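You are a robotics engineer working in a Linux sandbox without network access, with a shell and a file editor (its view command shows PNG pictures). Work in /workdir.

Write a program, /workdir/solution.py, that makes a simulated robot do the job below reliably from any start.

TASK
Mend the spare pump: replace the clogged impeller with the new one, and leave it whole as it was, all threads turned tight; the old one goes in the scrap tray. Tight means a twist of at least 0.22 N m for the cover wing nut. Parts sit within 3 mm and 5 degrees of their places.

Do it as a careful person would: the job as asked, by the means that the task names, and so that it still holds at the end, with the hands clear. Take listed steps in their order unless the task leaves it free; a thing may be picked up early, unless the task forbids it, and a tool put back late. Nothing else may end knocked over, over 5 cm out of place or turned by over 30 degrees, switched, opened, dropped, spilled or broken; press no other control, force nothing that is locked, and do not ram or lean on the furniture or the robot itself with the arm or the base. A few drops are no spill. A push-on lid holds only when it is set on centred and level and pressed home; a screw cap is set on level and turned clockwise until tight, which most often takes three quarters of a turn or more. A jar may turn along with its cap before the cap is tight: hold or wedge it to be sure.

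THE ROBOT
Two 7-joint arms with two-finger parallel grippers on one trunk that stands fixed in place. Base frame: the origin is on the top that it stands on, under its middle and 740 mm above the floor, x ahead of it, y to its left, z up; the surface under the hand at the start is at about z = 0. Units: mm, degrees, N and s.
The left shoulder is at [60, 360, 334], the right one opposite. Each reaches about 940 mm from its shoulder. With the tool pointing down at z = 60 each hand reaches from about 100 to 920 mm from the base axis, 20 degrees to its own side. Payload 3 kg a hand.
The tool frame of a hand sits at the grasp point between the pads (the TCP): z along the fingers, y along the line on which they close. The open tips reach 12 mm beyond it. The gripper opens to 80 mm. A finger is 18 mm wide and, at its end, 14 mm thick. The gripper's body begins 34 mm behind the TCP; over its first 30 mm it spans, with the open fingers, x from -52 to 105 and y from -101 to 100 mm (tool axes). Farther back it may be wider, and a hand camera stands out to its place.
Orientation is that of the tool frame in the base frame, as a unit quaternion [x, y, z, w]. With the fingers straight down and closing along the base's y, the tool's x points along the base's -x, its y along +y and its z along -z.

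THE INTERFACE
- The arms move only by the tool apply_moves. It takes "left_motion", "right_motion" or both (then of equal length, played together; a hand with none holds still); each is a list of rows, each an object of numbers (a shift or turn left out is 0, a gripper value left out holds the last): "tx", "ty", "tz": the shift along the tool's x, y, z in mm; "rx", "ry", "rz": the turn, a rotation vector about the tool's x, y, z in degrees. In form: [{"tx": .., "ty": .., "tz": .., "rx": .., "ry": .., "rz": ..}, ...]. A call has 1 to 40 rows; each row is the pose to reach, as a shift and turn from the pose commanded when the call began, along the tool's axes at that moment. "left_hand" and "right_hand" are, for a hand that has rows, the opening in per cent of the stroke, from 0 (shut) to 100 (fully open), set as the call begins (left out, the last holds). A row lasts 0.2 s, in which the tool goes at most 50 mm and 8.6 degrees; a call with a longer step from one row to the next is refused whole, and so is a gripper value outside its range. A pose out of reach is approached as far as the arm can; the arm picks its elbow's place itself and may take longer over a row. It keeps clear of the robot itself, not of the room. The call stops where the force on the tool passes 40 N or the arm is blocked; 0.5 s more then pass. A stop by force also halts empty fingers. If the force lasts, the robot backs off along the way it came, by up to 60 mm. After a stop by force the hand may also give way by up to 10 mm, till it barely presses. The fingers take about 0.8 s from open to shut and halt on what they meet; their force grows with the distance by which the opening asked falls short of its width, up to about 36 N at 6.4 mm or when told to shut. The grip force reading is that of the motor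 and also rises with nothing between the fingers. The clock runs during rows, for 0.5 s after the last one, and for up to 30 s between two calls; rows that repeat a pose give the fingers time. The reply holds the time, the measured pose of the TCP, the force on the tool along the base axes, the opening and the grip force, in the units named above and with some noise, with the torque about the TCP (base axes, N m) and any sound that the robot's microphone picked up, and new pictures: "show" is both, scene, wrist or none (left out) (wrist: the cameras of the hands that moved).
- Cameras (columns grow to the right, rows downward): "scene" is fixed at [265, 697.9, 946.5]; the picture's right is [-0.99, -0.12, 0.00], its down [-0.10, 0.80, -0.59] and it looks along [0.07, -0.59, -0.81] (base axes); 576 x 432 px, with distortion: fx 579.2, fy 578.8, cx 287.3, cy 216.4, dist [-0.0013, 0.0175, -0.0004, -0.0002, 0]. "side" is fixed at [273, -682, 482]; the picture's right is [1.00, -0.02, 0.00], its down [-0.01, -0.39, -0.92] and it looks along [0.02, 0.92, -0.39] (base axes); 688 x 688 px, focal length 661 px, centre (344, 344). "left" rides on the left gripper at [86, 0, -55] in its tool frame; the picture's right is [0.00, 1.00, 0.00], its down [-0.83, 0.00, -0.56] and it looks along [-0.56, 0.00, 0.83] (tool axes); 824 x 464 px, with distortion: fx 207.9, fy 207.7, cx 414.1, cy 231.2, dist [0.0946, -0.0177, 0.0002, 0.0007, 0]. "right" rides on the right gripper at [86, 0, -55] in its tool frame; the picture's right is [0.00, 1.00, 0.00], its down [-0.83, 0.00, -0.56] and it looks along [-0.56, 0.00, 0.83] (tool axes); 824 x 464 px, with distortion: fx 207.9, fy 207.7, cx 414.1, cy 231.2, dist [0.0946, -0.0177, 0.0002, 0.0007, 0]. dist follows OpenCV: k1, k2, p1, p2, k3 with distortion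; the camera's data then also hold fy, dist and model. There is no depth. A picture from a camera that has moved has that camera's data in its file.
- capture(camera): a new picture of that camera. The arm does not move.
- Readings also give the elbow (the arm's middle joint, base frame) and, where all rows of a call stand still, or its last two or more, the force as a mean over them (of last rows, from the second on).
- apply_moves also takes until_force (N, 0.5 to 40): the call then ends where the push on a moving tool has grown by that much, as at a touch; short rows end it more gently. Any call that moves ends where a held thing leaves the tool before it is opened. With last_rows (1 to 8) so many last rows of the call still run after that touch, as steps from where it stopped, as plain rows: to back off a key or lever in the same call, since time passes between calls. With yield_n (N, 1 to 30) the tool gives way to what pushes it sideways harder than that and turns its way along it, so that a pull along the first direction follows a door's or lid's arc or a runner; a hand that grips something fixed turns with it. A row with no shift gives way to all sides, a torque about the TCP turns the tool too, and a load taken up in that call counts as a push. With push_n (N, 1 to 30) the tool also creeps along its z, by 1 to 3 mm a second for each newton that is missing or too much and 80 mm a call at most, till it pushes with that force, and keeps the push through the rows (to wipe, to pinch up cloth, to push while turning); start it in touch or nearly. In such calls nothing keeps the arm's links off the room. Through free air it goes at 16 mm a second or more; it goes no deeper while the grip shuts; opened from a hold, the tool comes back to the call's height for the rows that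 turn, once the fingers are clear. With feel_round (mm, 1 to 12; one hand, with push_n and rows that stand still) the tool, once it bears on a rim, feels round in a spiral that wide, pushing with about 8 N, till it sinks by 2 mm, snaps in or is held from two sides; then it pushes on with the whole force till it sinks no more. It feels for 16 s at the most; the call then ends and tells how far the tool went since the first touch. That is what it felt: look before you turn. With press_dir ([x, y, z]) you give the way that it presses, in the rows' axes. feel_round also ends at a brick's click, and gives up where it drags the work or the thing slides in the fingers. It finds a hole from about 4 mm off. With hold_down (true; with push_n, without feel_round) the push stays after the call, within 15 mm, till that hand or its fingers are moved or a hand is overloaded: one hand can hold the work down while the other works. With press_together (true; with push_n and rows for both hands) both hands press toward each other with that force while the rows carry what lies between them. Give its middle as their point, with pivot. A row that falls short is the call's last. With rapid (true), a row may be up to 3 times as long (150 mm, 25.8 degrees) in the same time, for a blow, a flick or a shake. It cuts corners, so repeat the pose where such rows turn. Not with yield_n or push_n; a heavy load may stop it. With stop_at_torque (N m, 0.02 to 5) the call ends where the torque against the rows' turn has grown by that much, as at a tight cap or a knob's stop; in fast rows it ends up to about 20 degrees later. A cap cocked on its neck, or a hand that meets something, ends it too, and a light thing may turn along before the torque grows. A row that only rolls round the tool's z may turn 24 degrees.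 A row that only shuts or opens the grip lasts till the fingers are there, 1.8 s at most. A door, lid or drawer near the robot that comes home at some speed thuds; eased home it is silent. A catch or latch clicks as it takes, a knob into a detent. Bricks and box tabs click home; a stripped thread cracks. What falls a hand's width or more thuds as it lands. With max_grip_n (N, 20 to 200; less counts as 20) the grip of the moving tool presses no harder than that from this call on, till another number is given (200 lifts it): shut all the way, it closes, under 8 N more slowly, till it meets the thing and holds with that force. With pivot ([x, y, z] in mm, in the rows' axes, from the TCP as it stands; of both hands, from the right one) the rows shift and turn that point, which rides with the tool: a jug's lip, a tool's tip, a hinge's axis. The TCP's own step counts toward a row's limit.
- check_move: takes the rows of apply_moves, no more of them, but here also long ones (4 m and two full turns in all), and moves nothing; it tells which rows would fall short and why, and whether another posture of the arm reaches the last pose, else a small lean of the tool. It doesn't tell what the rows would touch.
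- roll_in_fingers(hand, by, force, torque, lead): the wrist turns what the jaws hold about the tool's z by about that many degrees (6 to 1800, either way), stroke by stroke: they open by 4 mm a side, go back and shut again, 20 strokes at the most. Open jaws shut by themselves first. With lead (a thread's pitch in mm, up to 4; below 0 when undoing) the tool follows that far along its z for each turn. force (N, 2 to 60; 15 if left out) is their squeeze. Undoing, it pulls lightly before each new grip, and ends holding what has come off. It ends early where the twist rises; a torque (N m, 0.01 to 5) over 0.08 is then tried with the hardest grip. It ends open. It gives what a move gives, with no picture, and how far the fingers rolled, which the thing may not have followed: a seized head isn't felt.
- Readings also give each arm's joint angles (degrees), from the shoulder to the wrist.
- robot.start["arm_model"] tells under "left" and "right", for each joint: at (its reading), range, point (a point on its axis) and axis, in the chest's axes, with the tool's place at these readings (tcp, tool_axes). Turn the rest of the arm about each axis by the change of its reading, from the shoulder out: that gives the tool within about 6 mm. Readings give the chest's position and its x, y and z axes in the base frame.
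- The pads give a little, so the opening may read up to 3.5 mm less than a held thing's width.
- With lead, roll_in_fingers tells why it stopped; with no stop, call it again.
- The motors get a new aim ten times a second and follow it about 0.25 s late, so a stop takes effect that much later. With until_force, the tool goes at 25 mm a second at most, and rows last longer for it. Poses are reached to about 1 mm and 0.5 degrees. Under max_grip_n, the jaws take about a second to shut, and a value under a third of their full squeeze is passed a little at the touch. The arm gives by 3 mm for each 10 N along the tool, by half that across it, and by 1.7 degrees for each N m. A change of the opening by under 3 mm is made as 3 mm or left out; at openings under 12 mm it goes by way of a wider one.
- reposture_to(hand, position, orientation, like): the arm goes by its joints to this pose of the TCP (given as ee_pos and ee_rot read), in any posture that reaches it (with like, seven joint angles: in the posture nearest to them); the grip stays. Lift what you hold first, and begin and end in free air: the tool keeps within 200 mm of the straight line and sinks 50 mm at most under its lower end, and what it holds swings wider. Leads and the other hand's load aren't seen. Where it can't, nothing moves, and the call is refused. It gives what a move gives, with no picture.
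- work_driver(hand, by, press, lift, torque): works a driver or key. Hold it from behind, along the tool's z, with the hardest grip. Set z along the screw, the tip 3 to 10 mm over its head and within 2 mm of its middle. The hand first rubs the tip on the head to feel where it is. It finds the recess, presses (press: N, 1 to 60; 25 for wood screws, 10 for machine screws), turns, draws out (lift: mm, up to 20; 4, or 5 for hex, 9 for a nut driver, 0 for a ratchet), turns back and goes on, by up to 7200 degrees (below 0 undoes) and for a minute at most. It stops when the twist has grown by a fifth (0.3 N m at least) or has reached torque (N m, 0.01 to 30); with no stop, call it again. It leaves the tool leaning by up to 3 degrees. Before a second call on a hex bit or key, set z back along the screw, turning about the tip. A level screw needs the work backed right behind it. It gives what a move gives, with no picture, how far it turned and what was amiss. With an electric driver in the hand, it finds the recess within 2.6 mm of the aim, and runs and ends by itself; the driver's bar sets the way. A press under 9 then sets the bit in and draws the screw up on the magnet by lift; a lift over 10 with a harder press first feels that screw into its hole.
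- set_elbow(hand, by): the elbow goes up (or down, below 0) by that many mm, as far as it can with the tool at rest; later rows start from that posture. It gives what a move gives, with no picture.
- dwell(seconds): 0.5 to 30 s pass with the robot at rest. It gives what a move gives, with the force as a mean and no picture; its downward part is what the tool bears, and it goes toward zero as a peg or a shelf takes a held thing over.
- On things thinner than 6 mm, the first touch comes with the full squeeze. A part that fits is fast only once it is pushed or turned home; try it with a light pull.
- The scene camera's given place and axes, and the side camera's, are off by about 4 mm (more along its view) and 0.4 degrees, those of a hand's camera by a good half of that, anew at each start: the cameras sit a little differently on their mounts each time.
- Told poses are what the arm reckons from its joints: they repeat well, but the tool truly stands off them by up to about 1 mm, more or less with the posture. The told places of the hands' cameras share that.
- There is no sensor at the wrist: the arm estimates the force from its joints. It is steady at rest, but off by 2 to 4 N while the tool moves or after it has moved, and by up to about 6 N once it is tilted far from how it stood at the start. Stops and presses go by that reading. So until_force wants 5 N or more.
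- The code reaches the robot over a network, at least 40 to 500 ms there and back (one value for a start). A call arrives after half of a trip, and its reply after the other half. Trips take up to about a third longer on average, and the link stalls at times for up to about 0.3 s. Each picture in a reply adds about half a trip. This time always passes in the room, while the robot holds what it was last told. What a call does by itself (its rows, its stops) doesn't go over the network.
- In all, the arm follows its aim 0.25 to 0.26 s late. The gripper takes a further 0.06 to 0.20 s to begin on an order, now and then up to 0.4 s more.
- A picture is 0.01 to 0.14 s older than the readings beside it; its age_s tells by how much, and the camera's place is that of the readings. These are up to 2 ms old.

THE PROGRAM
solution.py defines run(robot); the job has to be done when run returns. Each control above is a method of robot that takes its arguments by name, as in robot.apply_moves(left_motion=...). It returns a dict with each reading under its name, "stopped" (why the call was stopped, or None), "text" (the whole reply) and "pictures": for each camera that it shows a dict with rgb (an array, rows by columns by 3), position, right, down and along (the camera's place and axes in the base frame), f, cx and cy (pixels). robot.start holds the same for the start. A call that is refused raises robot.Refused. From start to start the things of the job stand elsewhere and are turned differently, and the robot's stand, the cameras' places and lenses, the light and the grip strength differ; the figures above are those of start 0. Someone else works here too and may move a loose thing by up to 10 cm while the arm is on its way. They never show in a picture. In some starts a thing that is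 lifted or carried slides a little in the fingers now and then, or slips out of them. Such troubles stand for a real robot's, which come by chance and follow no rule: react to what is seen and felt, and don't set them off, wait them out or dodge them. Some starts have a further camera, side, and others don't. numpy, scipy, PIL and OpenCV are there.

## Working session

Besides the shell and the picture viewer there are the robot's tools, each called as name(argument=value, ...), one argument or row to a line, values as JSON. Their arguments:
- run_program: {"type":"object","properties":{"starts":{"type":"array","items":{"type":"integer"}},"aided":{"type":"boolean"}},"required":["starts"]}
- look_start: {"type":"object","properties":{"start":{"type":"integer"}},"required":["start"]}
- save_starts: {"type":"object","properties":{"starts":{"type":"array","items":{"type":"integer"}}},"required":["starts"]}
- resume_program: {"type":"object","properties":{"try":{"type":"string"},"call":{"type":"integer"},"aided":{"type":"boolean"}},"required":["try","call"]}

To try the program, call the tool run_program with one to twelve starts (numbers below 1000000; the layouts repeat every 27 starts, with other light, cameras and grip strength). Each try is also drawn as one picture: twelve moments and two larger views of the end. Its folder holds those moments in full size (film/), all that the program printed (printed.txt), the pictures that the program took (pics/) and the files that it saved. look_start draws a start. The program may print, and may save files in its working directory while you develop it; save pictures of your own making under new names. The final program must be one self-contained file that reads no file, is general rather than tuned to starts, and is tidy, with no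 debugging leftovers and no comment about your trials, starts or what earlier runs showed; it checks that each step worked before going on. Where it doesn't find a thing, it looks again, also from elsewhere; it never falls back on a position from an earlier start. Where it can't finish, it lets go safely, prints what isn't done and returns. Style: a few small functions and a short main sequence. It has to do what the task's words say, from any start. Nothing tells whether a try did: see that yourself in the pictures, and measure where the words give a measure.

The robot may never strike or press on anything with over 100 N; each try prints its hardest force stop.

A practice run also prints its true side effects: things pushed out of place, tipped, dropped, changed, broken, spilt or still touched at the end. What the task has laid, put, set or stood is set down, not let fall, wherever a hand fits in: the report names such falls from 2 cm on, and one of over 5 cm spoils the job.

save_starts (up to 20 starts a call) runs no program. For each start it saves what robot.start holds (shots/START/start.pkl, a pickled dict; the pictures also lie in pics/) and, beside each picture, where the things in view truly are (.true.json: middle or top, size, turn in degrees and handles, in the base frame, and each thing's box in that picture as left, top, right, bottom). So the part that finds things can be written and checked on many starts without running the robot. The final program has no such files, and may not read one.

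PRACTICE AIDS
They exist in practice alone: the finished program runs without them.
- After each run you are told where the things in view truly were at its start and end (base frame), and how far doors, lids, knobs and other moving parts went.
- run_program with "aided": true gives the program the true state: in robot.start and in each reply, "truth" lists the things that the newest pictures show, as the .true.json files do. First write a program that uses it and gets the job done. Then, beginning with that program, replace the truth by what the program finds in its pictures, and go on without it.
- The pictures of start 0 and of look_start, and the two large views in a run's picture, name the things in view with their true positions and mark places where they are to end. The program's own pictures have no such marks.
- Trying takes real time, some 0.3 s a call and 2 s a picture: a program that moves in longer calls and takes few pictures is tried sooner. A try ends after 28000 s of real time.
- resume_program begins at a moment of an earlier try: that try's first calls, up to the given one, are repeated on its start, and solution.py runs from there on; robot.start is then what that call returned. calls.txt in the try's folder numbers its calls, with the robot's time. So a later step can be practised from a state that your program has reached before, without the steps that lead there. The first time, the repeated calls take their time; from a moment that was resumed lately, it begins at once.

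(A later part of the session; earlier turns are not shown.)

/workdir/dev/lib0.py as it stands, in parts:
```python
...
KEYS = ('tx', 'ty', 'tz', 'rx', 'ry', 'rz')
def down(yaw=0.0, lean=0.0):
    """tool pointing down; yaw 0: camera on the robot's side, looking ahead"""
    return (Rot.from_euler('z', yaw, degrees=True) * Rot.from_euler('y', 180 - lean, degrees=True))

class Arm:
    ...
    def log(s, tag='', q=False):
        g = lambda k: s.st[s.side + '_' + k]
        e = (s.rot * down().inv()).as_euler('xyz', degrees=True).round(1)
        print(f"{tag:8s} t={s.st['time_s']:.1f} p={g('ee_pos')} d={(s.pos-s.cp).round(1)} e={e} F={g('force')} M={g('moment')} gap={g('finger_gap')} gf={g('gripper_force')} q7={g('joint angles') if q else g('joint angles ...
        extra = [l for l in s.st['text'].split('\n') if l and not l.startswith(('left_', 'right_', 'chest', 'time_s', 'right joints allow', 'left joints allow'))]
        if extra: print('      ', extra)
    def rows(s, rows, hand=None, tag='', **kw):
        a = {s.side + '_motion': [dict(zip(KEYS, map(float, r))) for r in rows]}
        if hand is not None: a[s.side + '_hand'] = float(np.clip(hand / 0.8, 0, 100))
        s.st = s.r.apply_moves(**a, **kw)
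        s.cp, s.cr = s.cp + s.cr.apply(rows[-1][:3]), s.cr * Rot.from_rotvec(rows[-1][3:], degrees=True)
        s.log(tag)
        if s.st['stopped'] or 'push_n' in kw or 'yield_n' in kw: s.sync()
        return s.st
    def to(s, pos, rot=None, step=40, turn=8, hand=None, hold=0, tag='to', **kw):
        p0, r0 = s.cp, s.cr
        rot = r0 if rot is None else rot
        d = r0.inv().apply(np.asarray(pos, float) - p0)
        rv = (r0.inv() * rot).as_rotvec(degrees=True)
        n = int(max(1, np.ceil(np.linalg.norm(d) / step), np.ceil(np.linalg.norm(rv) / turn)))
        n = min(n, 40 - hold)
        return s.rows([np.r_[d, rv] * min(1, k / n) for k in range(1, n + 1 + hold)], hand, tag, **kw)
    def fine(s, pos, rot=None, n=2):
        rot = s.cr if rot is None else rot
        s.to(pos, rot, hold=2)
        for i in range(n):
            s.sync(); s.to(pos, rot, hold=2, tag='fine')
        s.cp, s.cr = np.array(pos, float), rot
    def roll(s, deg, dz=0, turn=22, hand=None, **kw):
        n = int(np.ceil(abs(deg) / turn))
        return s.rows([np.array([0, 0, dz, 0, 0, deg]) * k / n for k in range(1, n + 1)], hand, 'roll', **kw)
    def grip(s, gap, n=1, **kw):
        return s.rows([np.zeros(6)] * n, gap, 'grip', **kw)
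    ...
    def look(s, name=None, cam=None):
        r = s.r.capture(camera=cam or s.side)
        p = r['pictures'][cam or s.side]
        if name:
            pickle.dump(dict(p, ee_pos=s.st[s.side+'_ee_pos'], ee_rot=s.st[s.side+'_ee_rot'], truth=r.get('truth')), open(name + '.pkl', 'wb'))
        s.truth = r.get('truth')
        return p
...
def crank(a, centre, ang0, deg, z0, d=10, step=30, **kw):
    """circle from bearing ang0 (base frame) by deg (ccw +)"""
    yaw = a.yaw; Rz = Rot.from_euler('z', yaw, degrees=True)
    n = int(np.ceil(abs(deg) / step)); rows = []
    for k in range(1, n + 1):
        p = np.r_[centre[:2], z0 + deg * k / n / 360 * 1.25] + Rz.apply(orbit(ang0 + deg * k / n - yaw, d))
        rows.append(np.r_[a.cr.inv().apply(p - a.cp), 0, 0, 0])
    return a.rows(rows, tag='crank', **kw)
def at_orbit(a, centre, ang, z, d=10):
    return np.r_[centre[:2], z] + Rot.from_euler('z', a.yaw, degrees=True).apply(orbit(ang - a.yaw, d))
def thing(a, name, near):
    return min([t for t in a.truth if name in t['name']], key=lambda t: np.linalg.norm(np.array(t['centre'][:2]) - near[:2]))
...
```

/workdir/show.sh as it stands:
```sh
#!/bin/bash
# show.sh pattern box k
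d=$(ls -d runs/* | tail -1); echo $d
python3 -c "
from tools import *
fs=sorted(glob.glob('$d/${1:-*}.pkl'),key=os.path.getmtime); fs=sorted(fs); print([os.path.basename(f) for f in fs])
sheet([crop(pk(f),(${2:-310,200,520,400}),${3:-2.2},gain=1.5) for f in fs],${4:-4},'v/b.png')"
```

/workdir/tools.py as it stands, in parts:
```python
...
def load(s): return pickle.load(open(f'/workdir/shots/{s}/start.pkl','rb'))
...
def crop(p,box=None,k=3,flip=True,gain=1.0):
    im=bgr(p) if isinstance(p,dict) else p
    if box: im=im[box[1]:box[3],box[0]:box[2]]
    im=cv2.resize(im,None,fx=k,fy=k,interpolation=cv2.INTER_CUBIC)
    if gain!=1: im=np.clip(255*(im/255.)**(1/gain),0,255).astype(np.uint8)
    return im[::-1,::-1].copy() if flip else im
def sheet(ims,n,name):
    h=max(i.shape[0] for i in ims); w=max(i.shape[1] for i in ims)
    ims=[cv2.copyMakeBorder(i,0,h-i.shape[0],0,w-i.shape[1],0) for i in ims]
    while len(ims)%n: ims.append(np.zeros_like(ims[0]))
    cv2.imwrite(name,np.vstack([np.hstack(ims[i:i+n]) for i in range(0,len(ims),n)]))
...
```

View /workdir/v/b.png

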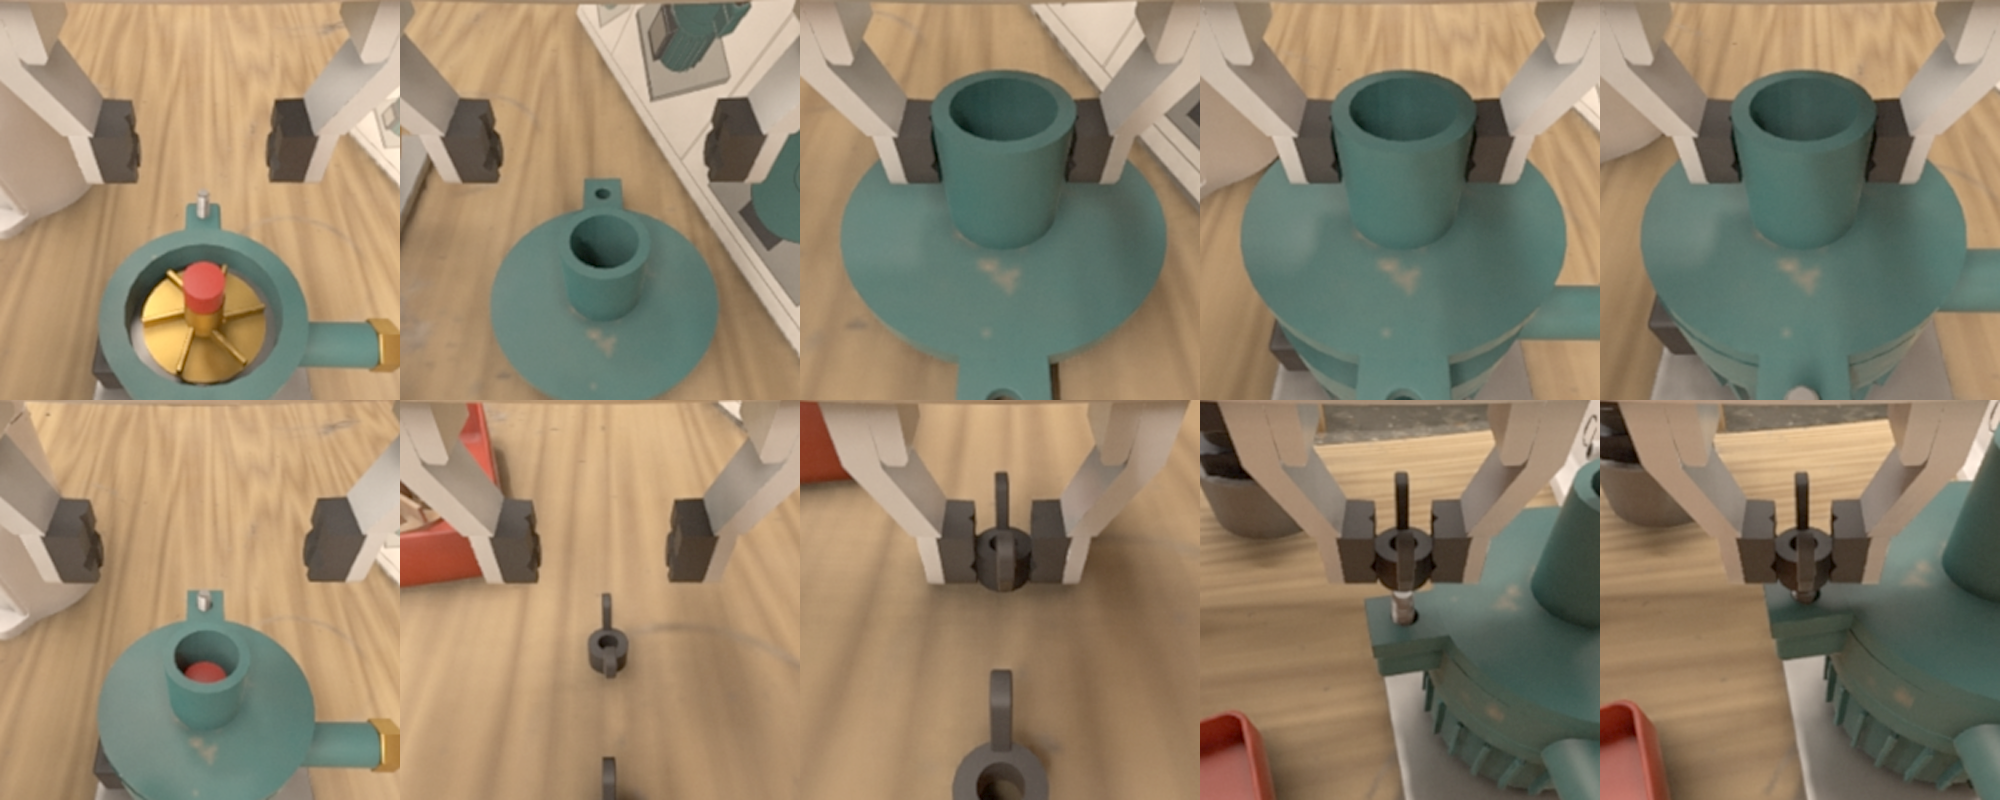

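```bash
cd /workdir && cat > dev/e10.py <<'EOF'
def run(robot):
    a = Arm(robot, 'right'); c = np.array([245, 82, 0.])
    def nut(name=None):
        a.look(name); t = thing(a, 'nut', c); print('   NUT', t['centre'], t['yaw'], t['tilt'], t['foot_top_z']); return t
    a.to(a.cp - [0, 0, 1.0], hold=1)
    for k in range(2):
        a.roll(85, dz=0.3); nut()
    a.to(a.cp + [0, 0, 2], hold=2); nut()
    a.to(a.cp + [0, 0, 1], hold=2); nut()
    a.to(a.cp - [0, 0, 2], hold=2); nut()
    a.grip(30); a.to([245, 82, 150], down(45)); a.to([245, 82, 150], down(90), hand=0); t = nut('a0')
    ang = t['yaw'] + 90
    a.fine(at_orbit(a, c, ang, 150), None, 1)
    a.fine(at_orbit(a, c, ang, 124), None, 1)
    z = 124
    for k in range(7):
        crank(a, c, ang, -360, z, until_force=8); z -= 1.25; nut('b%d' % k)
        if a.st['stopped']: break
EOF
cat dev/lib0.py dev/e10.py > solution.py
```

```text
(no output)
```

resume_program(
  try="012_start0",
  call=220,
  aided=true,
)

```text
start 0: the program ran to its end; ended at 392 s after 31 calls; force stops 0; side effects: none; picture: runs/013_start0/film.png
truly, at the start (base frame, mm): new impeller middle [138.0, -53.0, 15.0], turned -27.0 degrees; pump cover middle [245.0, 150.0, 106.0], turned -90.0 degrees; shaft cap middle [245.0, 150.0, 105.0], turned -90.0 degrees; cover wing nut middle [245.0, 218.0, 105.0], turned -90.0 degrees; cover wing nut middle [245.0, 82.0, 105.0], turned -90.0 degrees; scrap top [307.0, -58.0, 4.0], turned -76.0 degrees; pump leaflet middle [567.0, 267.0, 133.0], turned -73.0 degrees
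truly, at the end (base frame, mm): new impeller middle [245.0, 150.0, 81.0], turned -67.0 degrees; pump cover middle [246.0, 151.0, 106.0], turned -90.0 degrees; shaft cap middle [245.0, 150.0, 105.0], turned 0.0 degrees; cover wing nut middle [429.0, -240.0, 11.0], turned 89.0 degrees; cover wing nut middle [245.0, 82.0, 105.0], turned -9.0 degrees; clogged impeller middle [307.0, -58.0, 19.0], turned -1.0 degrees; scrap top [307.0, -58.0, 4.0], turned -76.0 degrees; spare pump body middle [258.0, 150.0, 53.0], turned -90.0 degrees; scrap tray middle [307.0, -58.0, 14.0], turned -76.0 degrees; penlight middle [190.0, -210.0, 11.0], turned 1.0 degrees; pump leaflet middle [567.0, 267.0, 133.0], turned -73.0 degrees; grease tub middle [30.0, -170.0, 35.0], turned -86.0 degrees
M=[0.1, -0.28, 0.04] gap=30.1 gf=0.0 q7=26.1 
to       t=344.3 p=[245.0, 82.1, 150.1] d=[0.  0.1 0.1] e=[ 0.   0.1 45. ] F=[-2.1, -0.4, -1.8] M=[0.03, -0.2, -0.08] gap=30.1 gf=0.1 q7=-11.5 
to       t=346.1 p=[245.2, 82.8, 150.2] d=[0.2 0.8 0.2] e=[-0.1  0.1 90.2] F=[-2.0, -1.2, -0.4] M=[0.07, -0.27, -0.11] gap=0.0 gf=27.7 q7=-49.0 
   NUT [245.0, 82.0, 112.0] -178.0 0 [101.0, 123.0]
to       t=347.6 p=[245.0, 63.6, 150.5] d=[-0.7  0.6  0.5] e=[-0.1  0.1 89.8] F=[-0.7, 1.2, -0.2] M=[-0.22, -0.2, -0.04] gap=0.0 gf=27.9 q7=-48.9 
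fine     t=348.9 p=[246.6, 62.6, 150.4] d=[ 0.9 -0.4  0.4] e=[-0.1  0.1 90.3] F=[-1.1, -0.9, -1.1] M=[-0.08, -0.25, -0.02] gap=0.0 gf=27.7 q7=-50.0 
to       t=350.2 p=[246.3, 62.7, 123.5] d=[ 0.6 -0.3 -0.5] e=[-0.1  0.1 90.3] F=[-1.5, -0.5, -0.1] M=[-0.01, -0.19, -0.1] gap=0.0 gf=27.8 q7=-53.2 
fine     t=351.4 p=[246.0, 62.7, 124.6] d=[ 0.3 -0.3  0.6] e=[-0.1  0.1 89.8] F=[-0.9, 0.1, -0.2] M=[-0.16, -0.09, -0.05] gap=0.0 gf=27.5 q7=-52.6 
crank    t=358.9 p=[245.4, 63.4, 123.4] d=[-0.3  0.4  0.7] e=[ 0.1 -0.2 89.8] F=[3.1, -2.0, -0.6] M=[0.04, -0.12, -0.13] gap=0.0 gf=27.7 q7=-53.2 
   NUT [245.0, 82.0, 111.0] -149.0 0 [100.0, 122.0]
crank    t=365.8 p=[245.2, 63.0, 122.6] d=[-0.5  0.   1.1] e=[ 0.2 -0.3 89.8] F=[-0.7, 1.0, 0.4] M=[-0.17, -0.17, 0.03] gap=0.0 gf=27.9 q7=-53.5 
   NUT [245.0, 82.0, 110.0] -150.0 0 [98.0, 121.0]
crank    t=372.7 p=[244.9, 63.2, 121.1] d=[-0.8  0.2  0.8] e=[ 0.2 -0.3 89.8] F=[-0.9, 0.5, -0.3] M=[-0.04, -0.27, -0.02] gap=0.0 gf=28.2 q7=-53.8 
   NUT [245.0, 82.0, 108.0] -150.0 0 [97.0, 120.0]
crank    t=379.6 p=[245.5, 63.1, 119.5] d=[-0.2  0.1  0.5] e=[ 0.2 -0.3 89.8] F=[1.5, -0.8, 0.1] M=[-0.06, -0.09, -0.07] gap=0.0 gf=27.4 q7=-54.2 
   NUT [245.0, 82.0, 107.0] -150.0 0 [96.0, 118.0]
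crank    t=386.6 p=[245.9, 63.4, 118.7] d=[0.2 0.4 1. ] e=[ 0.2 -0.3 89.8] F=[-0.4, -0.6, 0.5] M=[0.03, -0.13, 0.03] gap=0.0 gf=27.9 q7=-54.6 
   NUT [245.0, 82.0, 106.0] -150.0 0 [95.0, 117.0]
crank    t=392.2 p=[269.0, 90.9, 117.9] d=[23.3 27.9  1.4] e=[ 0.2 -0.3 89.8] F=[-2.8, -0.2, -1.1] M=[-0.02, -0.32, -0.12] gap=0.0 gf=27.3 q7=-56.3 stopped in row 10 (right hand): the force on the tool changed by as much as was asked; the commanded pose now lies on the row's line, as far along as the tool got
       ["stopped in row 10 (right hand): the force on the tool changed by as much as was asked; the commanded pose now lies on the row's line, as far along as the tool got"]
   NUT [245.0, 82.0, 105.0] -9.0 0 [94.0, 116.0]
```

```bash
cd /workdir && cut -c1-200 runs/013_start0/printed.txt | head -50; tail -1 runs/013_start0/calls.txt; bash show.sh '*' 290,150,540,400 1.6 5
```

```text
to       t=333.4 p=[245.1, 81.8, 114.6] d=[0. 0. 1.] e=[ -0.   0. 170.] F=[-1.5, -0.8, 4.4] M=[-0.07, -0.16, 0.05] gap=16.0 gf=35.7 q7=-126.6 
roll     t=334.9 p=[245.0, 81.8, 114.4] d=[-0.1  0.   1.1] e=[ 0.2  0.  84.9] F=[-1.6, -1.9, 3.1] M=[-0.02, -0.27, 0.02] gap=16.0 gf=36.2 q7=-52.8 
   NUT [245.0, 82.0, 112.0] -93.0 0 [101.0, 124.0]
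roll     t=336.6 p=[244.9, 81.8, 114.1] d=[-0.2  0.   1.1] e=[ 0.2  0.  -0.3] F=[-2.5, -2.7, 3.7] M=[0.11, -0.28, 0.06] gap=16.0 gf=35.8 q7=26.2 
   NUT [245.0, 82.0, 112.0] -178.0 0 [101.0, 123.0]
to       t=338.1 p=[244.9, 81.8, 114.1] d=[-0.2  0.  -0.9] e=[ 0.1  0.  -0.1] F=[-1.9, -1.1, -2.1] M=[0.12, -0.29, 0.01] gap=16.0 gf=36.1 q7=26.1 
   NUT [245.0, 82.0, 112.0] -178.0 0 [101.0, 123.0]
to       t=339.6 p=[244.9, 81.8, 114.1] d=[-0.2  0.  -1.9] e=[ 0.1  0.  -0.1] F=[-1.9, -0.7, -5.8] M=[0.15, -0.29, 0.01] gap=16.0 gf=35.8 q7=26.1 
   NUT [245.0, 82.0, 112.0] -178.0 0 [101.0, 123.0]
to       t=341.1 p=[244.9, 81.8, 114.1] d=[-0.2  0.   0.1] e=[ 0.1  0.  -0.1] F=[-2.7, -1.7, 0.6] M=[0.12, -0.29, -0.01] gap=16.0 gf=36.6 q7=26.1 
   NUT [245.0, 82.0, 112.0] -178.0 0 [101.0, 123.0]
grip     t=342.4 p=[244.9, 81.9, 114.1] d=[-0.2  0.1  0.1] e=[ 0.1  0.  -0.1] F=[-2.5, -1.2, 0.9] M=[0.1, -0.28, 0.04] gap=30.1 gf=0.0 q7=26.1 
to       t=344.3 p=[245.0, 82.1, 150.1] d=[0.  0.1 0.1] e=[ 0.   0.1 45. ] F=[-2.1, -0.4, -1.8] M=[0.03, -0.2, -0.08] gap=30.1 gf=0.1 q7=-11.5 
to       t=346.1 p=[245.2, 82.8, 150.2] d=[0.2 0.8 0.2] e=[-0.1  0.1 90.2] F=[-2.0, -1.2, -0.4] M=[0.07, -0.27, -0.11] gap=0.0 gf=27.7 q7=-49.0 
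   NUT [245.0, 82.0, 112.0] -178.0 0 [101.0, 123.0]
to       t=347.6 p=[245.0, 63.6, 150.5] d=[-0.7  0.6  0.5] e=[-0.1  0.1 89.8] F=[-0.7, 1.2, -0.2] M=[-0.22, -0.2, -0.04] gap=0.0 gf=27.9 q7=-48.9 
fine     t=348.9 p=[246.6, 62.6, 150.4] d=[ 0.9 -0.4  0.4] e=[-0.1  0.1 90.3] F=[-1.1, -0.9, -1.1] M=[-0.08, -0.25, -0.02] gap=0.0 gf=27.7 q7=-50.0 
to       t=350.2 p=[246.3, 62.7, 123.5] d=[ 0.6 -0.3 -0.5] e=[-0.1  0.1 90.3] F=[-1.5, -0.5, -0.1] M=[-0.01, -0.19, -0.1] gap=0.0 gf=27.8 q7=-53.2 
fine     t=351.4 p=[246.0, 62.7, 124.6] d=[ 0.3 -0.3  0.6] e=[-0.1  0.1 89.8] F=[-0.9, 0.1, -0.2] M=[-0.16, -0.09, -0.05] gap=0.0 gf=27.5 q7=-52.6 
crank    t=358.9 p=[245.4, 63.4, 123.4] d=[-0.3  0.4  0.7] e=[ 0.1 -0.2 89.8] F=[3.1, -2.0, -0.6] M=[0.04, -0.12, -0.13] gap=0.0 gf=27.7 q7=-53.2 
   NUT [245.0, 82.0, 111.0] -149.0 0 [100.0, 122.0]
crank    t=365.8 p=[245.2, 63.0, 122.6] d=[-0.5  0.   1.1] e=[ 0.2 -0.3 89.8] F=[-0.7, 1.0, 0.4] M=[-0.17, -0.17, 0.03] gap=0.0 gf=27.9 q7=-53.5 
   NUT [245.0, 82.0, 110.0] -150.0 0 [98.0, 121.0]
crank    t=372.7 p=[244.9, 63.2, 121.1] d=[-0.8  0.2  0.8] e=[ 0.2 -0.3 89.8] F=[-0.9, 0.5, -0.3] M=[-0.04, -0.27, -0.02] gap=0.0 gf=28.2 q7=-53.8 
   NUT [245.0, 82.0, 108.0] -150.0 0 [97.0, 120.0]
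crank    t=379.6 p=[245.5, 63.1, 119.5] d=[-0.2  0.1  0.5] e=[ 0.2 -0.3 89.8] F=[1.5, -0.8, 0.1] M=[-0.06, -0.09, -0.07] gap=0.0 gf=27.4 q7=-54.2 
   NUT [245.0, 82.0, 107.0] -150.0 0 [96.0, 118.0]
crank    t=386.6 p=[245.9, 63.4, 118.7] d=[0.2 0.4 1. ] e=[ 0.2 -0.3 89.8] F=[-0.4, -0.6, 0.5] M=[0.03, -0.13, 0.03] gap=0.0 gf=27.9 q7=-54.6 
   NUT [245.0, 82.0, 106.0] -150.0 0 [95.0, 117.0]
crank    t=392.2 p=[269.0, 90.9, 117.9] d=[23.3 27.9  1.4] e=[ 0.2 -0.3 89.8] F=[-2.8, -0.2, -1.1] M=[-0.02, -0.32, -0.12] gap=0.0 gf=27.3 q7=-56.3 stopped in row 10 (right hand): the force on the too
       ["stopped in row 10 (right hand): the force on the tool changed by as much as was asked; the commanded pose now lies on the row's line, as far along as the tool got"]
   NUT [245.0, 82.0, 105.0] -9.0 0 [94.0, 116.0]
251 392.3 s capture
runs/013_start0
['a0.pkl', 'b0.pkl', 'b1.pkl', 'b2.pkl', 'b3.pkl', 'b4.pkl', 'b5.pkl']
```

```bash
cd /workdir && cat > dev/e11.py <<'EOF'
def run(robot):
    a = Arm(robot, 'right'); c = np.array([245, 82, 0.])
    def nut(name=None):
        a.look(name); t = thing(a, 'nut', c); print('   NUT', t['centre'], t['yaw'], t['tilt'], t['foot_top_z']); return t
    a.to(a.cp + [2, 2, 0]); a.to(a.cp + [0, 0, 35]); a.to([245, 82, 150], down(171), hand=30); a.look('a0')
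    a.fine([245, 82, 108], None, 1); a.grip(0); nut('a1')
    a.grip(0, 3)
    for k in range(22):
        a.rows([[0, 0, 0, 0, 0, 4]] * 3, tag='t%d' % k); nut()
    nut('a2')
EOF
cat dev/lib0.py dev/e11.py > solution.py
```

```text
(no output)
```

resume_program(
  try="013_start0",
  call=250,
  aided=true,
)

```text
start 0: the program ran to its end; ended at 437 s after 54 calls; force stops 0; side effects: sp nut1 is still touched; picture: runs/014_start0/film.png
truly, at the start (base frame, mm): new impeller middle [138.0, -53.0, 15.0], turned -27.0 degrees; pump cover middle [245.0, 150.0, 106.0], turned -90.0 degrees; shaft cap middle [245.0, 150.0, 105.0], turned -90.0 degrees; cover wing nut middle [245.0, 218.0, 105.0], turned -90.0 degrees; cover wing nut middle [245.0, 82.0, 105.0], turned -90.0 degrees; scrap top [307.0, -58.0, 4.0], turned -76.0 degrees; pump leaflet middle [567.0, 267.0, 133.0], turned -73.0 degrees
truly, at the end (base frame, mm): pump cover middle [246.0, 151.0, 106.0], turned -90.0 degrees; shaft cap middle [245.0, 150.0, 105.0], turned 0.0 degrees; cover wing nut middle [429.0, -240.0, 11.0], turned 89.0 degrees; cover wing nut middle [245.0, 82.0, 105.0], turned -60.0 degrees; clogged impeller middle [307.0, -58.0, 19.0], turned -1.0 degrees; scrap top [307.0, -58.0, 4.0], turned -76.0 degrees; spare pump body middle [258.0, 150.0, 53.0], turned -90.0 degrees; scrap tray middle [307.0, -58.0, 14.0], turned -76.0 degrees; penlight middle [190.0, -210.0, 11.0], turned 1.0 degrees; grease tub middle [30.0, -170.0, 35.0], turned -86.0 degrees; pump leaflet middle [567.0, 267.0, 133.0], turned -73.0 degrees
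 
   NUT [245.0, 82.0, 105.0] -23.0 0 [94.0, 116.0]
t10      t=419.4 p=[244.8, 82.1, 107.9] d=[-0.2  0.1 -0.1] e=[  0.   0. 128.] F=[-0.6, -1.0, 0.6] M=[0.0, -0.35, 0.3] gap=15.4 gf=35.8 q7=-89.8 
   NUT [245.0, 82.0, 105.0] -25.0 0 [94.0, 116.0]
t11      t=420.9 p=[244.8, 82.0, 107.9] d=[-0.2  0.  -0.1] e=[1.000e-01 2.000e-01 1.235e+02] F=[-2.9, -1.4, -0.4] M=[0.15, -0.63, 0.09] gap=15.4 gf=35.9 q7=-85.8 
   NUT [245.0, 82.0, 105.0] -25.0 0 [94.0, 116.0]
t12      t=422.4 p=[244.9, 81.9, 107.9] d=[-0.1 -0.1 -0.1] e=[  0.    0.2 119.6] F=[0.5, 0.4, -0.7] M=[-0.15, -0.02, 0.09] gap=15.7 gf=36.0 q7=-82.3 
   NUT [245.0, 82.0, 105.0] -28.0 0 [94.0, 116.0]
t13      t=423.9 p=[244.9, 81.9, 107.9] d=[-0.1 -0.1 -0.1] e=[  0.    0.2 115.9] F=[-1.3, -2.1, -0.6] M=[0.15, 0.04, 0.44] gap=15.7 gf=36.5 q7=-78.6 
   NUT [245.0, 82.0, 105.0] -32.0 0 [94.0, 116.0]
t14      t=425.4 p=[244.9, 81.9, 107.9] d=[-0.1 -0.1 -0.1] e=[  0.    0.2 111.9] F=[-0.9, -1.2, -0.6] M=[0.11, 0.09, 0.28] gap=15.7 gf=35.8 q7=-75.1 
   NUT [245.0, 82.0, 105.0] -35.0 0 [94.0, 116.0]
t15      t=427.0 p=[244.9, 81.9, 107.9] d=[-0.1 -0.1 -0.1] e=[  0.    0.2 108.1] F=[-2.4, -0.2, -1.2] M=[-0.07, -0.56, 0.31] gap=15.7 gf=36.6 q7=-71.9 
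   NUT [245.0, 82.0, 105.0] -38.0 0 [94.0, 116.0]
t16      t=428.5 p=[244.9, 81.9, 107.9] d=[-0.1 -0.1 -0.1] e=[  0.    0.2 104.4] F=[-1.7, -1.8, 1.2] M=[0.15, -0.17, 0.53] gap=16.0 gf=36.1 q7=-68.7 
   NUT [245.0, 82.0, 105.0] -42.0 0 [94.0, 116.0]
t17      t=430.0 p=[244.9, 81.9, 107.9] d=[-0.1 -0.1 -0.1] e=[  0.    0.2 100.1] F=[-0.1, 0.5, -0.5] M=[-0.28, -0.37, 0.46] gap=16.0 gf=36.4 q7=-65.1 
   NUT [245.0, 82.0, 105.0] -46.0 0 [94.0, 116.0]
t18      t=431.5 p=[244.9, 81.9, 107.9] d=[-0.1 -0.1 -0.1] e=[ 0.   0.2 96.5] F=[-1.0, -1.5, 0.9] M=[-0.15, -0.3, 0.46] gap=16.0 gf=35.7 q7=-61.8 
   NUT [245.0, 82.0, 105.0] -49.0 0 [94.0, 116.0]
t19      t=433.0 p=[244.9, 81.9, 107.9] d=[-0.1 -0.1 -0.1] e=[ 0.   0.2 92.8] F=[-0.9, -0.1, 0.0] M=[0.15, -0.1, 0.93] gap=16.0 gf=35.3 q7=-58.5 
   NUT [245.0, 82.0, 105.0] -53.0 0 [94.0, 116.0]
t20      t=434.6 p=[244.9, 81.9, 107.9] d=[-0.1 -0.1 -0.1] e=[-0.   0.2 88.5] F=[-0.5, 0.8, -1.0] M=[-0.37, -0.48, 0.84] gap=16.0 gf=35.7 q7=-54.9 
   NUT [245.0, 82.0, 105.0] -56.0 0 [94.0, 116.0]
t21      t=436.1 p=[244.9, 81.9, 107.9] d=[-0.1 -0.1 -0.1] e=[-0.   0.2 85.1] F=[0.5, -0.2, -0.3] M=[0.32, -0.1, 1.15] gap=16.3 gf=36.4 q7=-51.8 
   NUT [245.0, 82.0, 105.0] -60.0 0 [94.0, 116.0]
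   NUT [245.0, 82.0, 105.0] -60.0 0 [94.0, 116.0]
```

```bash
cd /workdir && cut -c1-200 runs/014_start0/printed.txt | sed -e 's/p=\[[^]]*\] //' | paste - - | cut -c1-220 | head -50; tail -1 runs/014_start0/calls.txt
```

```text
to       t=393.0 d=[-0.1  0.2 -0.2] e=[ 0.1 -0.2 89.8] F=[-3.6, -1.2, -0.7] M=[0.09, -0.46, -0.06] gap=0.0 gf=27.7 q7=-56.5 	to       t=393.9 d=[ 0.7  0.1 -0.1] e=[ 0.1 -0.2 89.8] F=[-0.4, 0.3, -1.0] M=[-0.06, -0.18, -0.
to       t=396.7 d=[0.5 0.2 0.2] e=[-1.000e-01 -1.000e-01  1.711e+02] F=[-0.9, 0.1, -0.8] M=[-0.04, -0.3, -0.02] gap=30.1 gf=0.1 q7=-119.1 	to       t=398.5 d=[ 0.3 -0.3 -0.1] e=[-1.000e-01 -1.000e-01  1.708e+02] F=[-2.2
fine     t=399.7 d=[0.  0.7 0.2] e=[  0.5   0.  171.3] F=[-0.9, -0.9, 0.1] M=[0.09, -0.12, -0.08] gap=30.1 gf=0.0 q7=-126.9 	grip     t=401.2 d=[-0.1 -0.1 -0.1] e=[  0.5   0.  171.3] F=[-2.4, -3.2, 0.4] M=[-0.11, -0.32, 
   NUT [245.0, 82.0, 105.0] -9.0 0 [94.0, 116.0]	grip     t=402.7 d=[-0.1 -0.1 -0.1] e=[  0.5   0.  171.3] F=[-2.3, -4.0, 0.3] M=[0.11, -0.2, 0.02] gap=16.0 gf=36.7 q7=-127.0 
t0       t=404.0 d=[-0.1 -0.1 -0.1] e=[  0.3   0.  167.6] F=[-1.8, -0.6, 0.6] M=[0.06, -0.11, 0.18] gap=16.0 gf=36.4 q7=-123.9 	   NUT [245.0, 82.0, 105.0] -12.0 0 [94.0, 116.0]
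t1       t=405.5 d=[ 0.  -0.1 -0.1] e=[  0.2   0.  163.3] F=[-2.4, -0.3, 1.0] M=[-0.14, -0.26, 0.12] gap=16.0 gf=35.8 q7=-120.3 	   NUT [245.0, 82.0, 105.0] -15.0 0 [94.0, 116.0]
t2       t=407.0 d=[-0.2 -0.1 -0.1] e=[ 1.000e-01 -1.000e-01  1.593e+02] F=[0.4, -0.4, -0.5] M=[0.14, -0.01, 0.07] gap=16.0 gf=36.3 q7=-117.0 	   NUT [245.0, 82.0, 105.0] -15.0 0 [94.0, 116.0]
t3       t=408.6 d=[-0.1 -0.1 -0.1] e=[  0.2   0.  155.2] F=[-1.4, 0.7, 0.9] M=[-0.3, -0.13, 0.08] gap=15.7 gf=36.6 q7=-113.2 	   NUT [245.0, 82.0, 105.0] -15.0 0 [94.0, 116.0]
t4       t=410.1 d=[-0.1 -0.1 -0.1] e=[  0.    0.  151.2] F=[-0.7, -0.5, 0.4] M=[-0.14, -0.19, -0.01] gap=15.4 gf=35.9 q7=-109.9 	   NUT [245.0, 82.0, 105.0] -15.0 0 [94.0, 116.0]
t5       t=411.6 d=[-0.2  0.  -0.1] e=[  0.    0.  147.4] F=[-1.8, 0.6, 0.0] M=[0.06, -0.26, -0.04] gap=15.4 gf=36.1 q7=-106.5 	   NUT [245.0, 82.0, 105.0] -15.0 0 [94.0, 116.0]
t6       t=413.1 d=[ 0.  -0.2 -0.1] e=[  0.    0.  143.4] F=[-2.0, -1.3, 1.2] M=[-0.17, -0.23, 0.12] gap=15.0 gf=36.3 q7=-103.2 	   NUT [245.0, 82.0, 105.0] -15.0 0 [94.0, 116.0]
t7       t=414.7 d=[-0.1 -0.1 -0.1] e=[1.000e-01 0.000e+00 1.397e+02] F=[-1.4, -0.7, -0.4] M=[0.03, -0.3, 0.21] gap=15.0 gf=35.6 q7=-99.8 	   NUT [245.0, 82.0, 105.0] -17.0 0 [94.0, 116.0]
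t8       t=416.3 d=[-0.2  0.  -0.1] e=[1.000e-01 0.000e+00 1.353e+02] F=[-1.4, 0.0, -0.5] M=[0.12, -0.46, 0.01] gap=15.0 gf=36.5 q7=-96.1 	   NUT [245.0, 82.0, 105.0] -20.0 0 [94.0, 116.0]
t9       t=417.8 d=[-0.2  0.  -0.1] e=[ 0.000e+00 -1.000e-01  1.316e+02] F=[-0.5, -1.5, 0.0] M=[-0.12, -0.08, 0.15] gap=15.0 gf=36.2 q7=-93.0 	   NUT [245.0, 82.0, 105.0] -23.0 0 [94.0, 116.0]
t10      t=419.4 d=[-0.2  0.1 -0.1] e=[  0.   0. 128.] F=[-0.6, -1.0, 0.6] M=[0.0, -0.35, 0.3] gap=15.4 gf=35.8 q7=-89.8 	   NUT [245.0, 82.0, 105.0] -25.0 0 [94.0, 116.0]
t11      t=420.9 d=[-0.2  0.  -0.1] e=[1.000e-01 2.000e-01 1.235e+02] F=[-2.9, -1.4, -0.4] M=[0.15, -0.63, 0.09] gap=15.4 gf=35.9 q7=-85.8 	   NUT [245.0, 82.0, 105.0] -25.0 0 [94.0, 116.0]
t12      t=422.4 d=[-0.1 -0.1 -0.1] e=[  0.    0.2 119.6] F=[0.5, 0.4, -0.7] M=[-0.15, -0.02, 0.09] gap=15.7 gf=36.0 q7=-82.3 	   NUT [245.0, 82.0, 105.0] -28.0 0 [94.0, 116.0]
t13      t=423.9 d=[-0.1 -0.1 -0.1] e=[  0.    0.2 115.9] F=[-1.3, -2.1, -0.6] M=[0.15, 0.04, 0.44] gap=15.7 gf=36.5 q7=-78.6 	   NUT [245.0, 82.0, 105.0] -32.0 0 [94.0, 116.0]
t14      t=425.4 d=[-0.1 -0.1 -0.1] e=[  0.    0.2 111.9] F=[-0.9, -1.2, -0.6] M=[0.11, 0.09, 0.28] gap=15.7 gf=35.8 q7=-75.1 	   NUT [245.0, 82.0, 105.0] -35.0 0 [94.0, 116.0]
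t15      t=427.0 d=[-0.1 -0.1 -0.1] e=[  0.    0.2 108.1] F=[-2.4, -0.2, -1.2] M=[-0.07, -0.56, 0.31] gap=15.7 gf=36.6 q7=-71.9 	   NUT [245.0, 82.0, 105.0] -38.0 0 [94.0, 116.0]
t16      t=428.5 d=[-0.1 -0.1 -0.1] e=[  0.    0.2 104.4] F=[-1.7, -1.8, 1.2] M=[0.15, -0.17, 0.53] gap=16.0 gf=36.1 q7=-68.7 	   NUT [245.0, 82.0, 105.0] -42.0 0 [94.0, 116.0]
t17      t=430.0 d=[-0.1 -0.1 -0.1] e=[  0.    0.2 100.1] F=[-0.1, 0.5, -0.5] M=[-0.28, -0.37, 0.46] gap=16.0 gf=36.4 q7=-65.1 	   NUT [245.0, 82.0, 105.0] -46.0 0 [94.0, 116.0]
t18      t=431.5 d=[-0.1 -0.1 -0.1] e=[ 0.   0.2 96.5] F=[-1.0, -1.5, 0.9] M=[-0.15, -0.3, 0.46] gap=16.0 gf=35.7 q7=-61.8 	   NUT [245.0, 82.0, 105.0] -49.0 0 [94.0, 116.0]
t19      t=433.0 d=[-0.1 -0.1 -0.1] e=[ 0.   0.2 92.8] F=[-0.9, -0.1, 0.0] M=[0.15, -0.1, 0.93] gap=16.0 gf=35.3 q7=-58.5 	   NUT [245.0, 82.0, 105.0] -53.0 0 [94.0, 116.0]
t20      t=434.6 d=[-0.1 -0.1 -0.1] e=[-0.   0.2 88.5] F=[-0.5, 0.8, -1.0] M=[-0.37, -0.48, 0.84] gap=16.0 gf=35.7 q7=-54.9 	   NUT [245.0, 82.0, 105.0] -56.0 0 [94.0, 116.0]
t21      t=436.1 d=[-0.1 -0.1 -0.1] e=[-0.   0.2 85.1] F=[0.5, -0.2, -0.3] M=[0.32, -0.1, 1.15] gap=16.3 gf=36.4 q7=-51.8 	   NUT [245.0, 82.0, 105.0] -60.0 0 [94.0, 116.0]
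   NUT [245.0, 82.0, 105.0] -60.0 0 [94.0, 116.0]	
304 436.5 s capture
```

```bash
cd /workdir && cat > dev/e12.py <<'EOF'
def run(robot):
    a = Arm(robot, 'right'); c = np.array([245, 82, 0.])
    a.cr = down(83)
    def nut(name=None):
        a.look(name); t = thing(a, 'nut', c); print('   NUT', t['centre'], t['yaw'], t['tilt'], t['foot_top_z']); return t
    for k in range(5):
        a.st = robot.dwell(seconds=0.5 if k < 3 else 2); a.log('dwell')
    for k in range(12):
        a.rows([[0, 0, 0, 0, 0, 6]] * 3, tag='t%d %.0f' % (k, a.yaw - 6)); nut()
EOF
sed -i 's/^def down/np.set_printoptions(suppress=True)\ndef down/' dev/lib0.py
cat dev/lib0.py dev/e12.py > solution.py
```

```text
(no output)
```

resume_program(
  try="014_start0",
  call=302,
  aided=true,
)

```text
start 0: the program ran to its end; ended at 463 s after 29 calls; force stops 0; side effects: sp nut1 is still touched; picture: runs/015_start0/film.png
truly, at the start (base frame, mm): new impeller middle [138.0, -53.0, 15.0], turned -27.0 degrees; pump cover middle [245.0, 150.0, 106.0], turned -90.0 degrees; shaft cap middle [245.0, 150.0, 105.0], turned -90.0 degrees; cover wing nut middle [245.0, 218.0, 105.0], turned -90.0 degrees; cover wing nut middle [245.0, 82.0, 105.0], turned -90.0 degrees; scrap top [307.0, -58.0, 4.0], turned -76.0 degrees; pump leaflet middle [567.0, 267.0, 133.0], turned -73.0 degrees
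truly, at the end (base frame, mm): pump cover middle [255.0, 153.0, 106.0], turned -103.0 degrees; shaft cap middle [254.0, 152.0, 105.0], turned -13.0 degrees; cover wing nut middle [429.0, -240.0, 11.0], turned 89.0 degrees; cover wing nut middle [239.0, 86.0, 105.0], turned -120.0 degrees; clogged impeller middle [307.0, -58.0, 19.0], turned -1.0 degrees; scrap top [307.0, -58.0, 4.0], turned -76.0 degrees; spare pump body middle [267.0, 149.0, 53.0], turned -103.0 degrees; scrap tray middle [307.0, -58.0, 14.0], turned -76.0 degrees; penlight middle [190.0, -210.0, 11.0], turned 1.0 degrees; grease tub middle [30.0, -170.0, 35.0], turned -86.0 degrees; pump leaflet middle [567.0, 267.0, 133.0], turned -73.0 degrees
.0 
dwell    t=444.9 p=[245.0, 81.9, 108.0] d=[0. 0. 0.] e=[-0.   0.2 84.1] F=[-0.2, -2.0, -0.4] M=[0.39, -0.02, 0.45] gap=16.0 gf=36.1 q7=-50.9 
t0 77    t=446.3 p=[245.0, 81.9, 108.0] d=[0. 0. 0.] e=[-0.   0.2 79. ] F=[-1.4, -2.8, 1.4] M=[0.05, -0.19, 0.88] gap=16.3 gf=35.8 q7=-46.3 
   NUT [245.0, 82.0, 105.0] -66.0 0 [94.0, 116.0]
t1 71    t=447.8 p=[244.9, 81.9, 108.0] d=[-0.1  0.   0. ] e=[-0.1  0.2 73.2] F=[-0.2, -2.8, 1.1] M=[0.37, -0.1, 1.34] gap=16.3 gf=36.1 q7=-41.3 
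   NUT [245.0, 82.0, 105.0] -71.0 0 [94.0, 116.0]
t2 65    t=449.3 p=[244.8, 81.9, 108.0] d=[-0.2  0.   0. ] e=[-0.1  0.2 67.5] F=[-2.1, -4.5, 2.1] M=[0.52, -0.3, 1.3] gap=16.6 gf=36.5 q7=-36.2 
   NUT [245.0, 82.0, 105.0] -76.0 0 [94.0, 116.0]
t3 59    t=450.8 p=[244.3, 81.9, 108.0] d=[-0.7  0.   0. ] e=[-0.1  0.2 61.5] F=[-1.5, -4.4, 1.7] M=[0.65, -0.16, 1.26] gap=16.6 gf=36.2 q7=-30.8 
   NUT [244.0, 82.0, 105.0] -82.0 0 [94.0, 116.0]
t4 53    t=452.3 p=[244.2, 82.0, 108.0] d=[-0.8  0.1  0. ] e=[-0.   0.4 55.7] F=[-5.4, -4.5, 2.5] M=[-0.07, -0.21, 1.23] gap=17.6 gf=36.2 q7=-25.5 
   NUT [244.0, 82.0, 105.0] -86.0 0 [94.0, 116.0]
t5 47    t=453.9 p=[244.1, 82.2, 108.0] d=[-0.9  0.3  0. ] e=[-0.3  0.2 49.8] F=[-6.4, -4.3, 1.3] M=[0.38, -0.27, 1.39] gap=18.9 gf=36.0 q7=-20.0 
   NUT [244.0, 82.0, 105.0] -90.0 0 [94.0, 116.0]
t6 41    t=455.4 p=[244.0, 82.2, 108.0] d=[-1.   0.3  0. ] e=[-0.3  0.4 43.9] F=[-4.8, -3.1, 0.0] M=[0.43, -0.28, 1.63] gap=19.8 gf=35.8 q7=-14.6 
   NUT [244.0, 82.0, 105.0] -94.0 0 [94.0, 116.0]
t7 35    t=456.9 p=[243.2, 82.6, 108.2] d=[-1.8  0.7  0.2] e=[-0.3  0.2 38.2] F=[-3.6, -0.9, -0.3] M=[0.24, -0.12, 1.67] gap=20.5 gf=36.4 q7=-9.4 
   NUT [243.0, 82.0, 105.0] -99.0 0 [94.0, 116.0]
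t8 29    t=458.4 p=[242.6, 83.2, 108.0] d=[-2.4  1.3  0. ] e=[-0.2  0.3 32.3] F=[-8.7, -1.0, -0.1] M=[0.65, -0.33, 1.59] gap=21.4 gf=35.9 q7=-4.0 
   NUT [242.0, 83.0, 105.0] -104.0 0 [94.0, 116.0]
t9 23    t=460.0 p=[241.5, 83.8, 107.9] d=[-3.5  1.9 -0.1] e=[-0.4 -0.  26.2] F=[-6.8, 2.4, -0.3] M=[0.45, -0.36, 1.6] gap=22.1 gf=36.3 q7=1.9 
   NUT [241.0, 83.0, 105.0] -108.0 0 [94.0, 116.0]
t10 17   t=461.5 p=[240.6, 84.8, 107.7] d=[-4.4  2.9 -0.3] e=[ 0.   0.  19.8] F=[-13.4, 2.4, 3.7] M=[-0.4, -0.05, 1.53] gap=22.7 gf=36.1 q7=7.6 
   NUT [240.0, 84.0, 105.0] -114.0 0 [94.0, 116.0]
t11 11   t=463.1 p=[239.7, 86.3, 107.9] d=[-5.3  4.4 -0.1] e=[ 0.   0.  13.9] F=[-16.3, 5.9, 1.8] M=[0.49, -0.54, 1.48] gap=22.7 gf=36.3 q7=13.2 
   NUT [239.0, 86.0, 105.0] -120.0 0 [94.0, 116.0]
```

```bash
cd /workdir && head -6 runs/015_start0/printed.txt | cut -c1-200; python3 -c "
from tools import *
s=load(0); print(s['text']); print([k for k in s]); print({k:v for k,v in s['pictures']['right'].items() if k!='rgb'})"
```

```text
dwell    t=437.2 p=[245.0, 81.9, 108.0] d=[0. 0. 0.] e=[-0.   0.2 84.5] F=[0.0, -0.8, -0.3] M=[0.37, -0.04, 0.88] gap=16.3 gf=35.4 q7=-51.4 
dwell    t=438.4 p=[245.0, 81.9, 108.0] d=[0. 0. 0.] e=[-0.   0.2 84.3] F=[-1.1, -1.2, -0.2] M=[-0.09, -0.29, 0.51] gap=16.3 gf=35.9 q7=-51.2 
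dwell    t=439.6 p=[245.0, 81.9, 108.0] d=[0. 0. 0.] e=[-0.   0.2 84.2] F=[-1.3, -2.6, 1.3] M=[0.07, -0.13, 0.42] gap=16.3 gf=35.7 q7=-51.1 
dwell    t=442.3 p=[245.0, 81.9, 108.0] d=[0. 0. 0.] e=[-0.   0.2 84.2] F=[-1.0, -2.6, 1.0] M=[0.17, -0.08, 0.37] gap=16.0 gf=35.6 q7=-51.0 
dwell    t=444.9 p=[245.0, 81.9, 108.0] d=[0. 0. 0.] e=[-0.   0.2 84.1] F=[-0.2, -2.0, -0.4] M=[0.39, -0.02, 0.45] gap=16.0 gf=36.1 q7=-50.9 
t0 77    t=446.3 p=[245.0, 81.9, 108.0] d=[0. 0. 0.] e=[-0.   0.2 79. ] F=[-1.4, -2.8, 1.4] M=[0.05, -0.19, 0.88] gap=16.3 gf=35.8 q7=-46.3 
time_s: 0.0
left_ee_pos: [460.9, 498.0, 406.7]
left_ee_rot: [0.001, 1.0, 0.0, 0.001]
left_force: [0.1, 0.1, 0.1]
left_moment: [0.0, 0.01, 0.0]
left_finger_gap: 80.0
left_gripper_force: 0.0
left_joint angles: [-17.5, -24.3, -1.3, 132.6, -0.6, 71.6, -18.6]
left_elbow: [7.1, 345.0, 656.1]
right_ee_pos: [563.3, -10.7, 382.0]
right_ee_rot: [0.0, 1.0, 0.0, 0.0]
right_force: [0.0, -0.1, 0.2]
right_moment: [0.0, 0.0, 0.0]
right_finger_gap: 80.0
right_gripper_force: 0.1
right_joint angles: [30.2, 9.7, 4.9, 98.7, -0.9, 71.6, 35.3]
right_elbow: [172.0, -285.8, 632.1]
chest position: [-0.1, -0.1, 333.9]
chest axes: [[1.0, 0.0, 0.0], [0.0, 1.0, 0.0], [0.0, 0.0, 1.0]]
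['stopped', 'text', 'time_s', 'left_ee_pos', 'left_ee_rot', 'left_force', 'left_moment', 'left_finger_gap', 'left_gripper_force', 'left_joint angles', 'left_elbow', 'right_ee_pos', 'right_ee_rot', 'right_force', 'right_moment', 'right_finger_gap', 'right_gripper_force', 'right_joint angles', 'right_elbow', 'chest position', 'chest axes', 'pictures', 'arm_model']
{'position': array([477.5, -11.1, 437.5]), 'right': array([-0.e+00,  1.e+00, -6.e-04]), 'down': array([8.263e-01, 3.000e-04, 5.633e-01]), 'along': array([ 5.633e-01, -5.000e-04, -8.263e-01]), 'f': 207.9, 'cx': 414.1, 'cy': 231.2, 'fy': 207.7, 'dist': array([ 0.0946, -0.0177,  0.0002,  0.0007,  0.    ]), 'model': 'radial', 'age_s': 0.125}
```

```bash
cd /workdir && python3 -c "
from tools import *
ims=[]
for s in range(0,40,2):
    st=load(s); im=crop(st['pictures']['right'],None,0.48); cv2.putText(im,str(s),(5,215),0,0.7,(0,255,255),2); ims.append(im)
sheet(ims,5,'v/a.png')"
```

```text
(no output)
```

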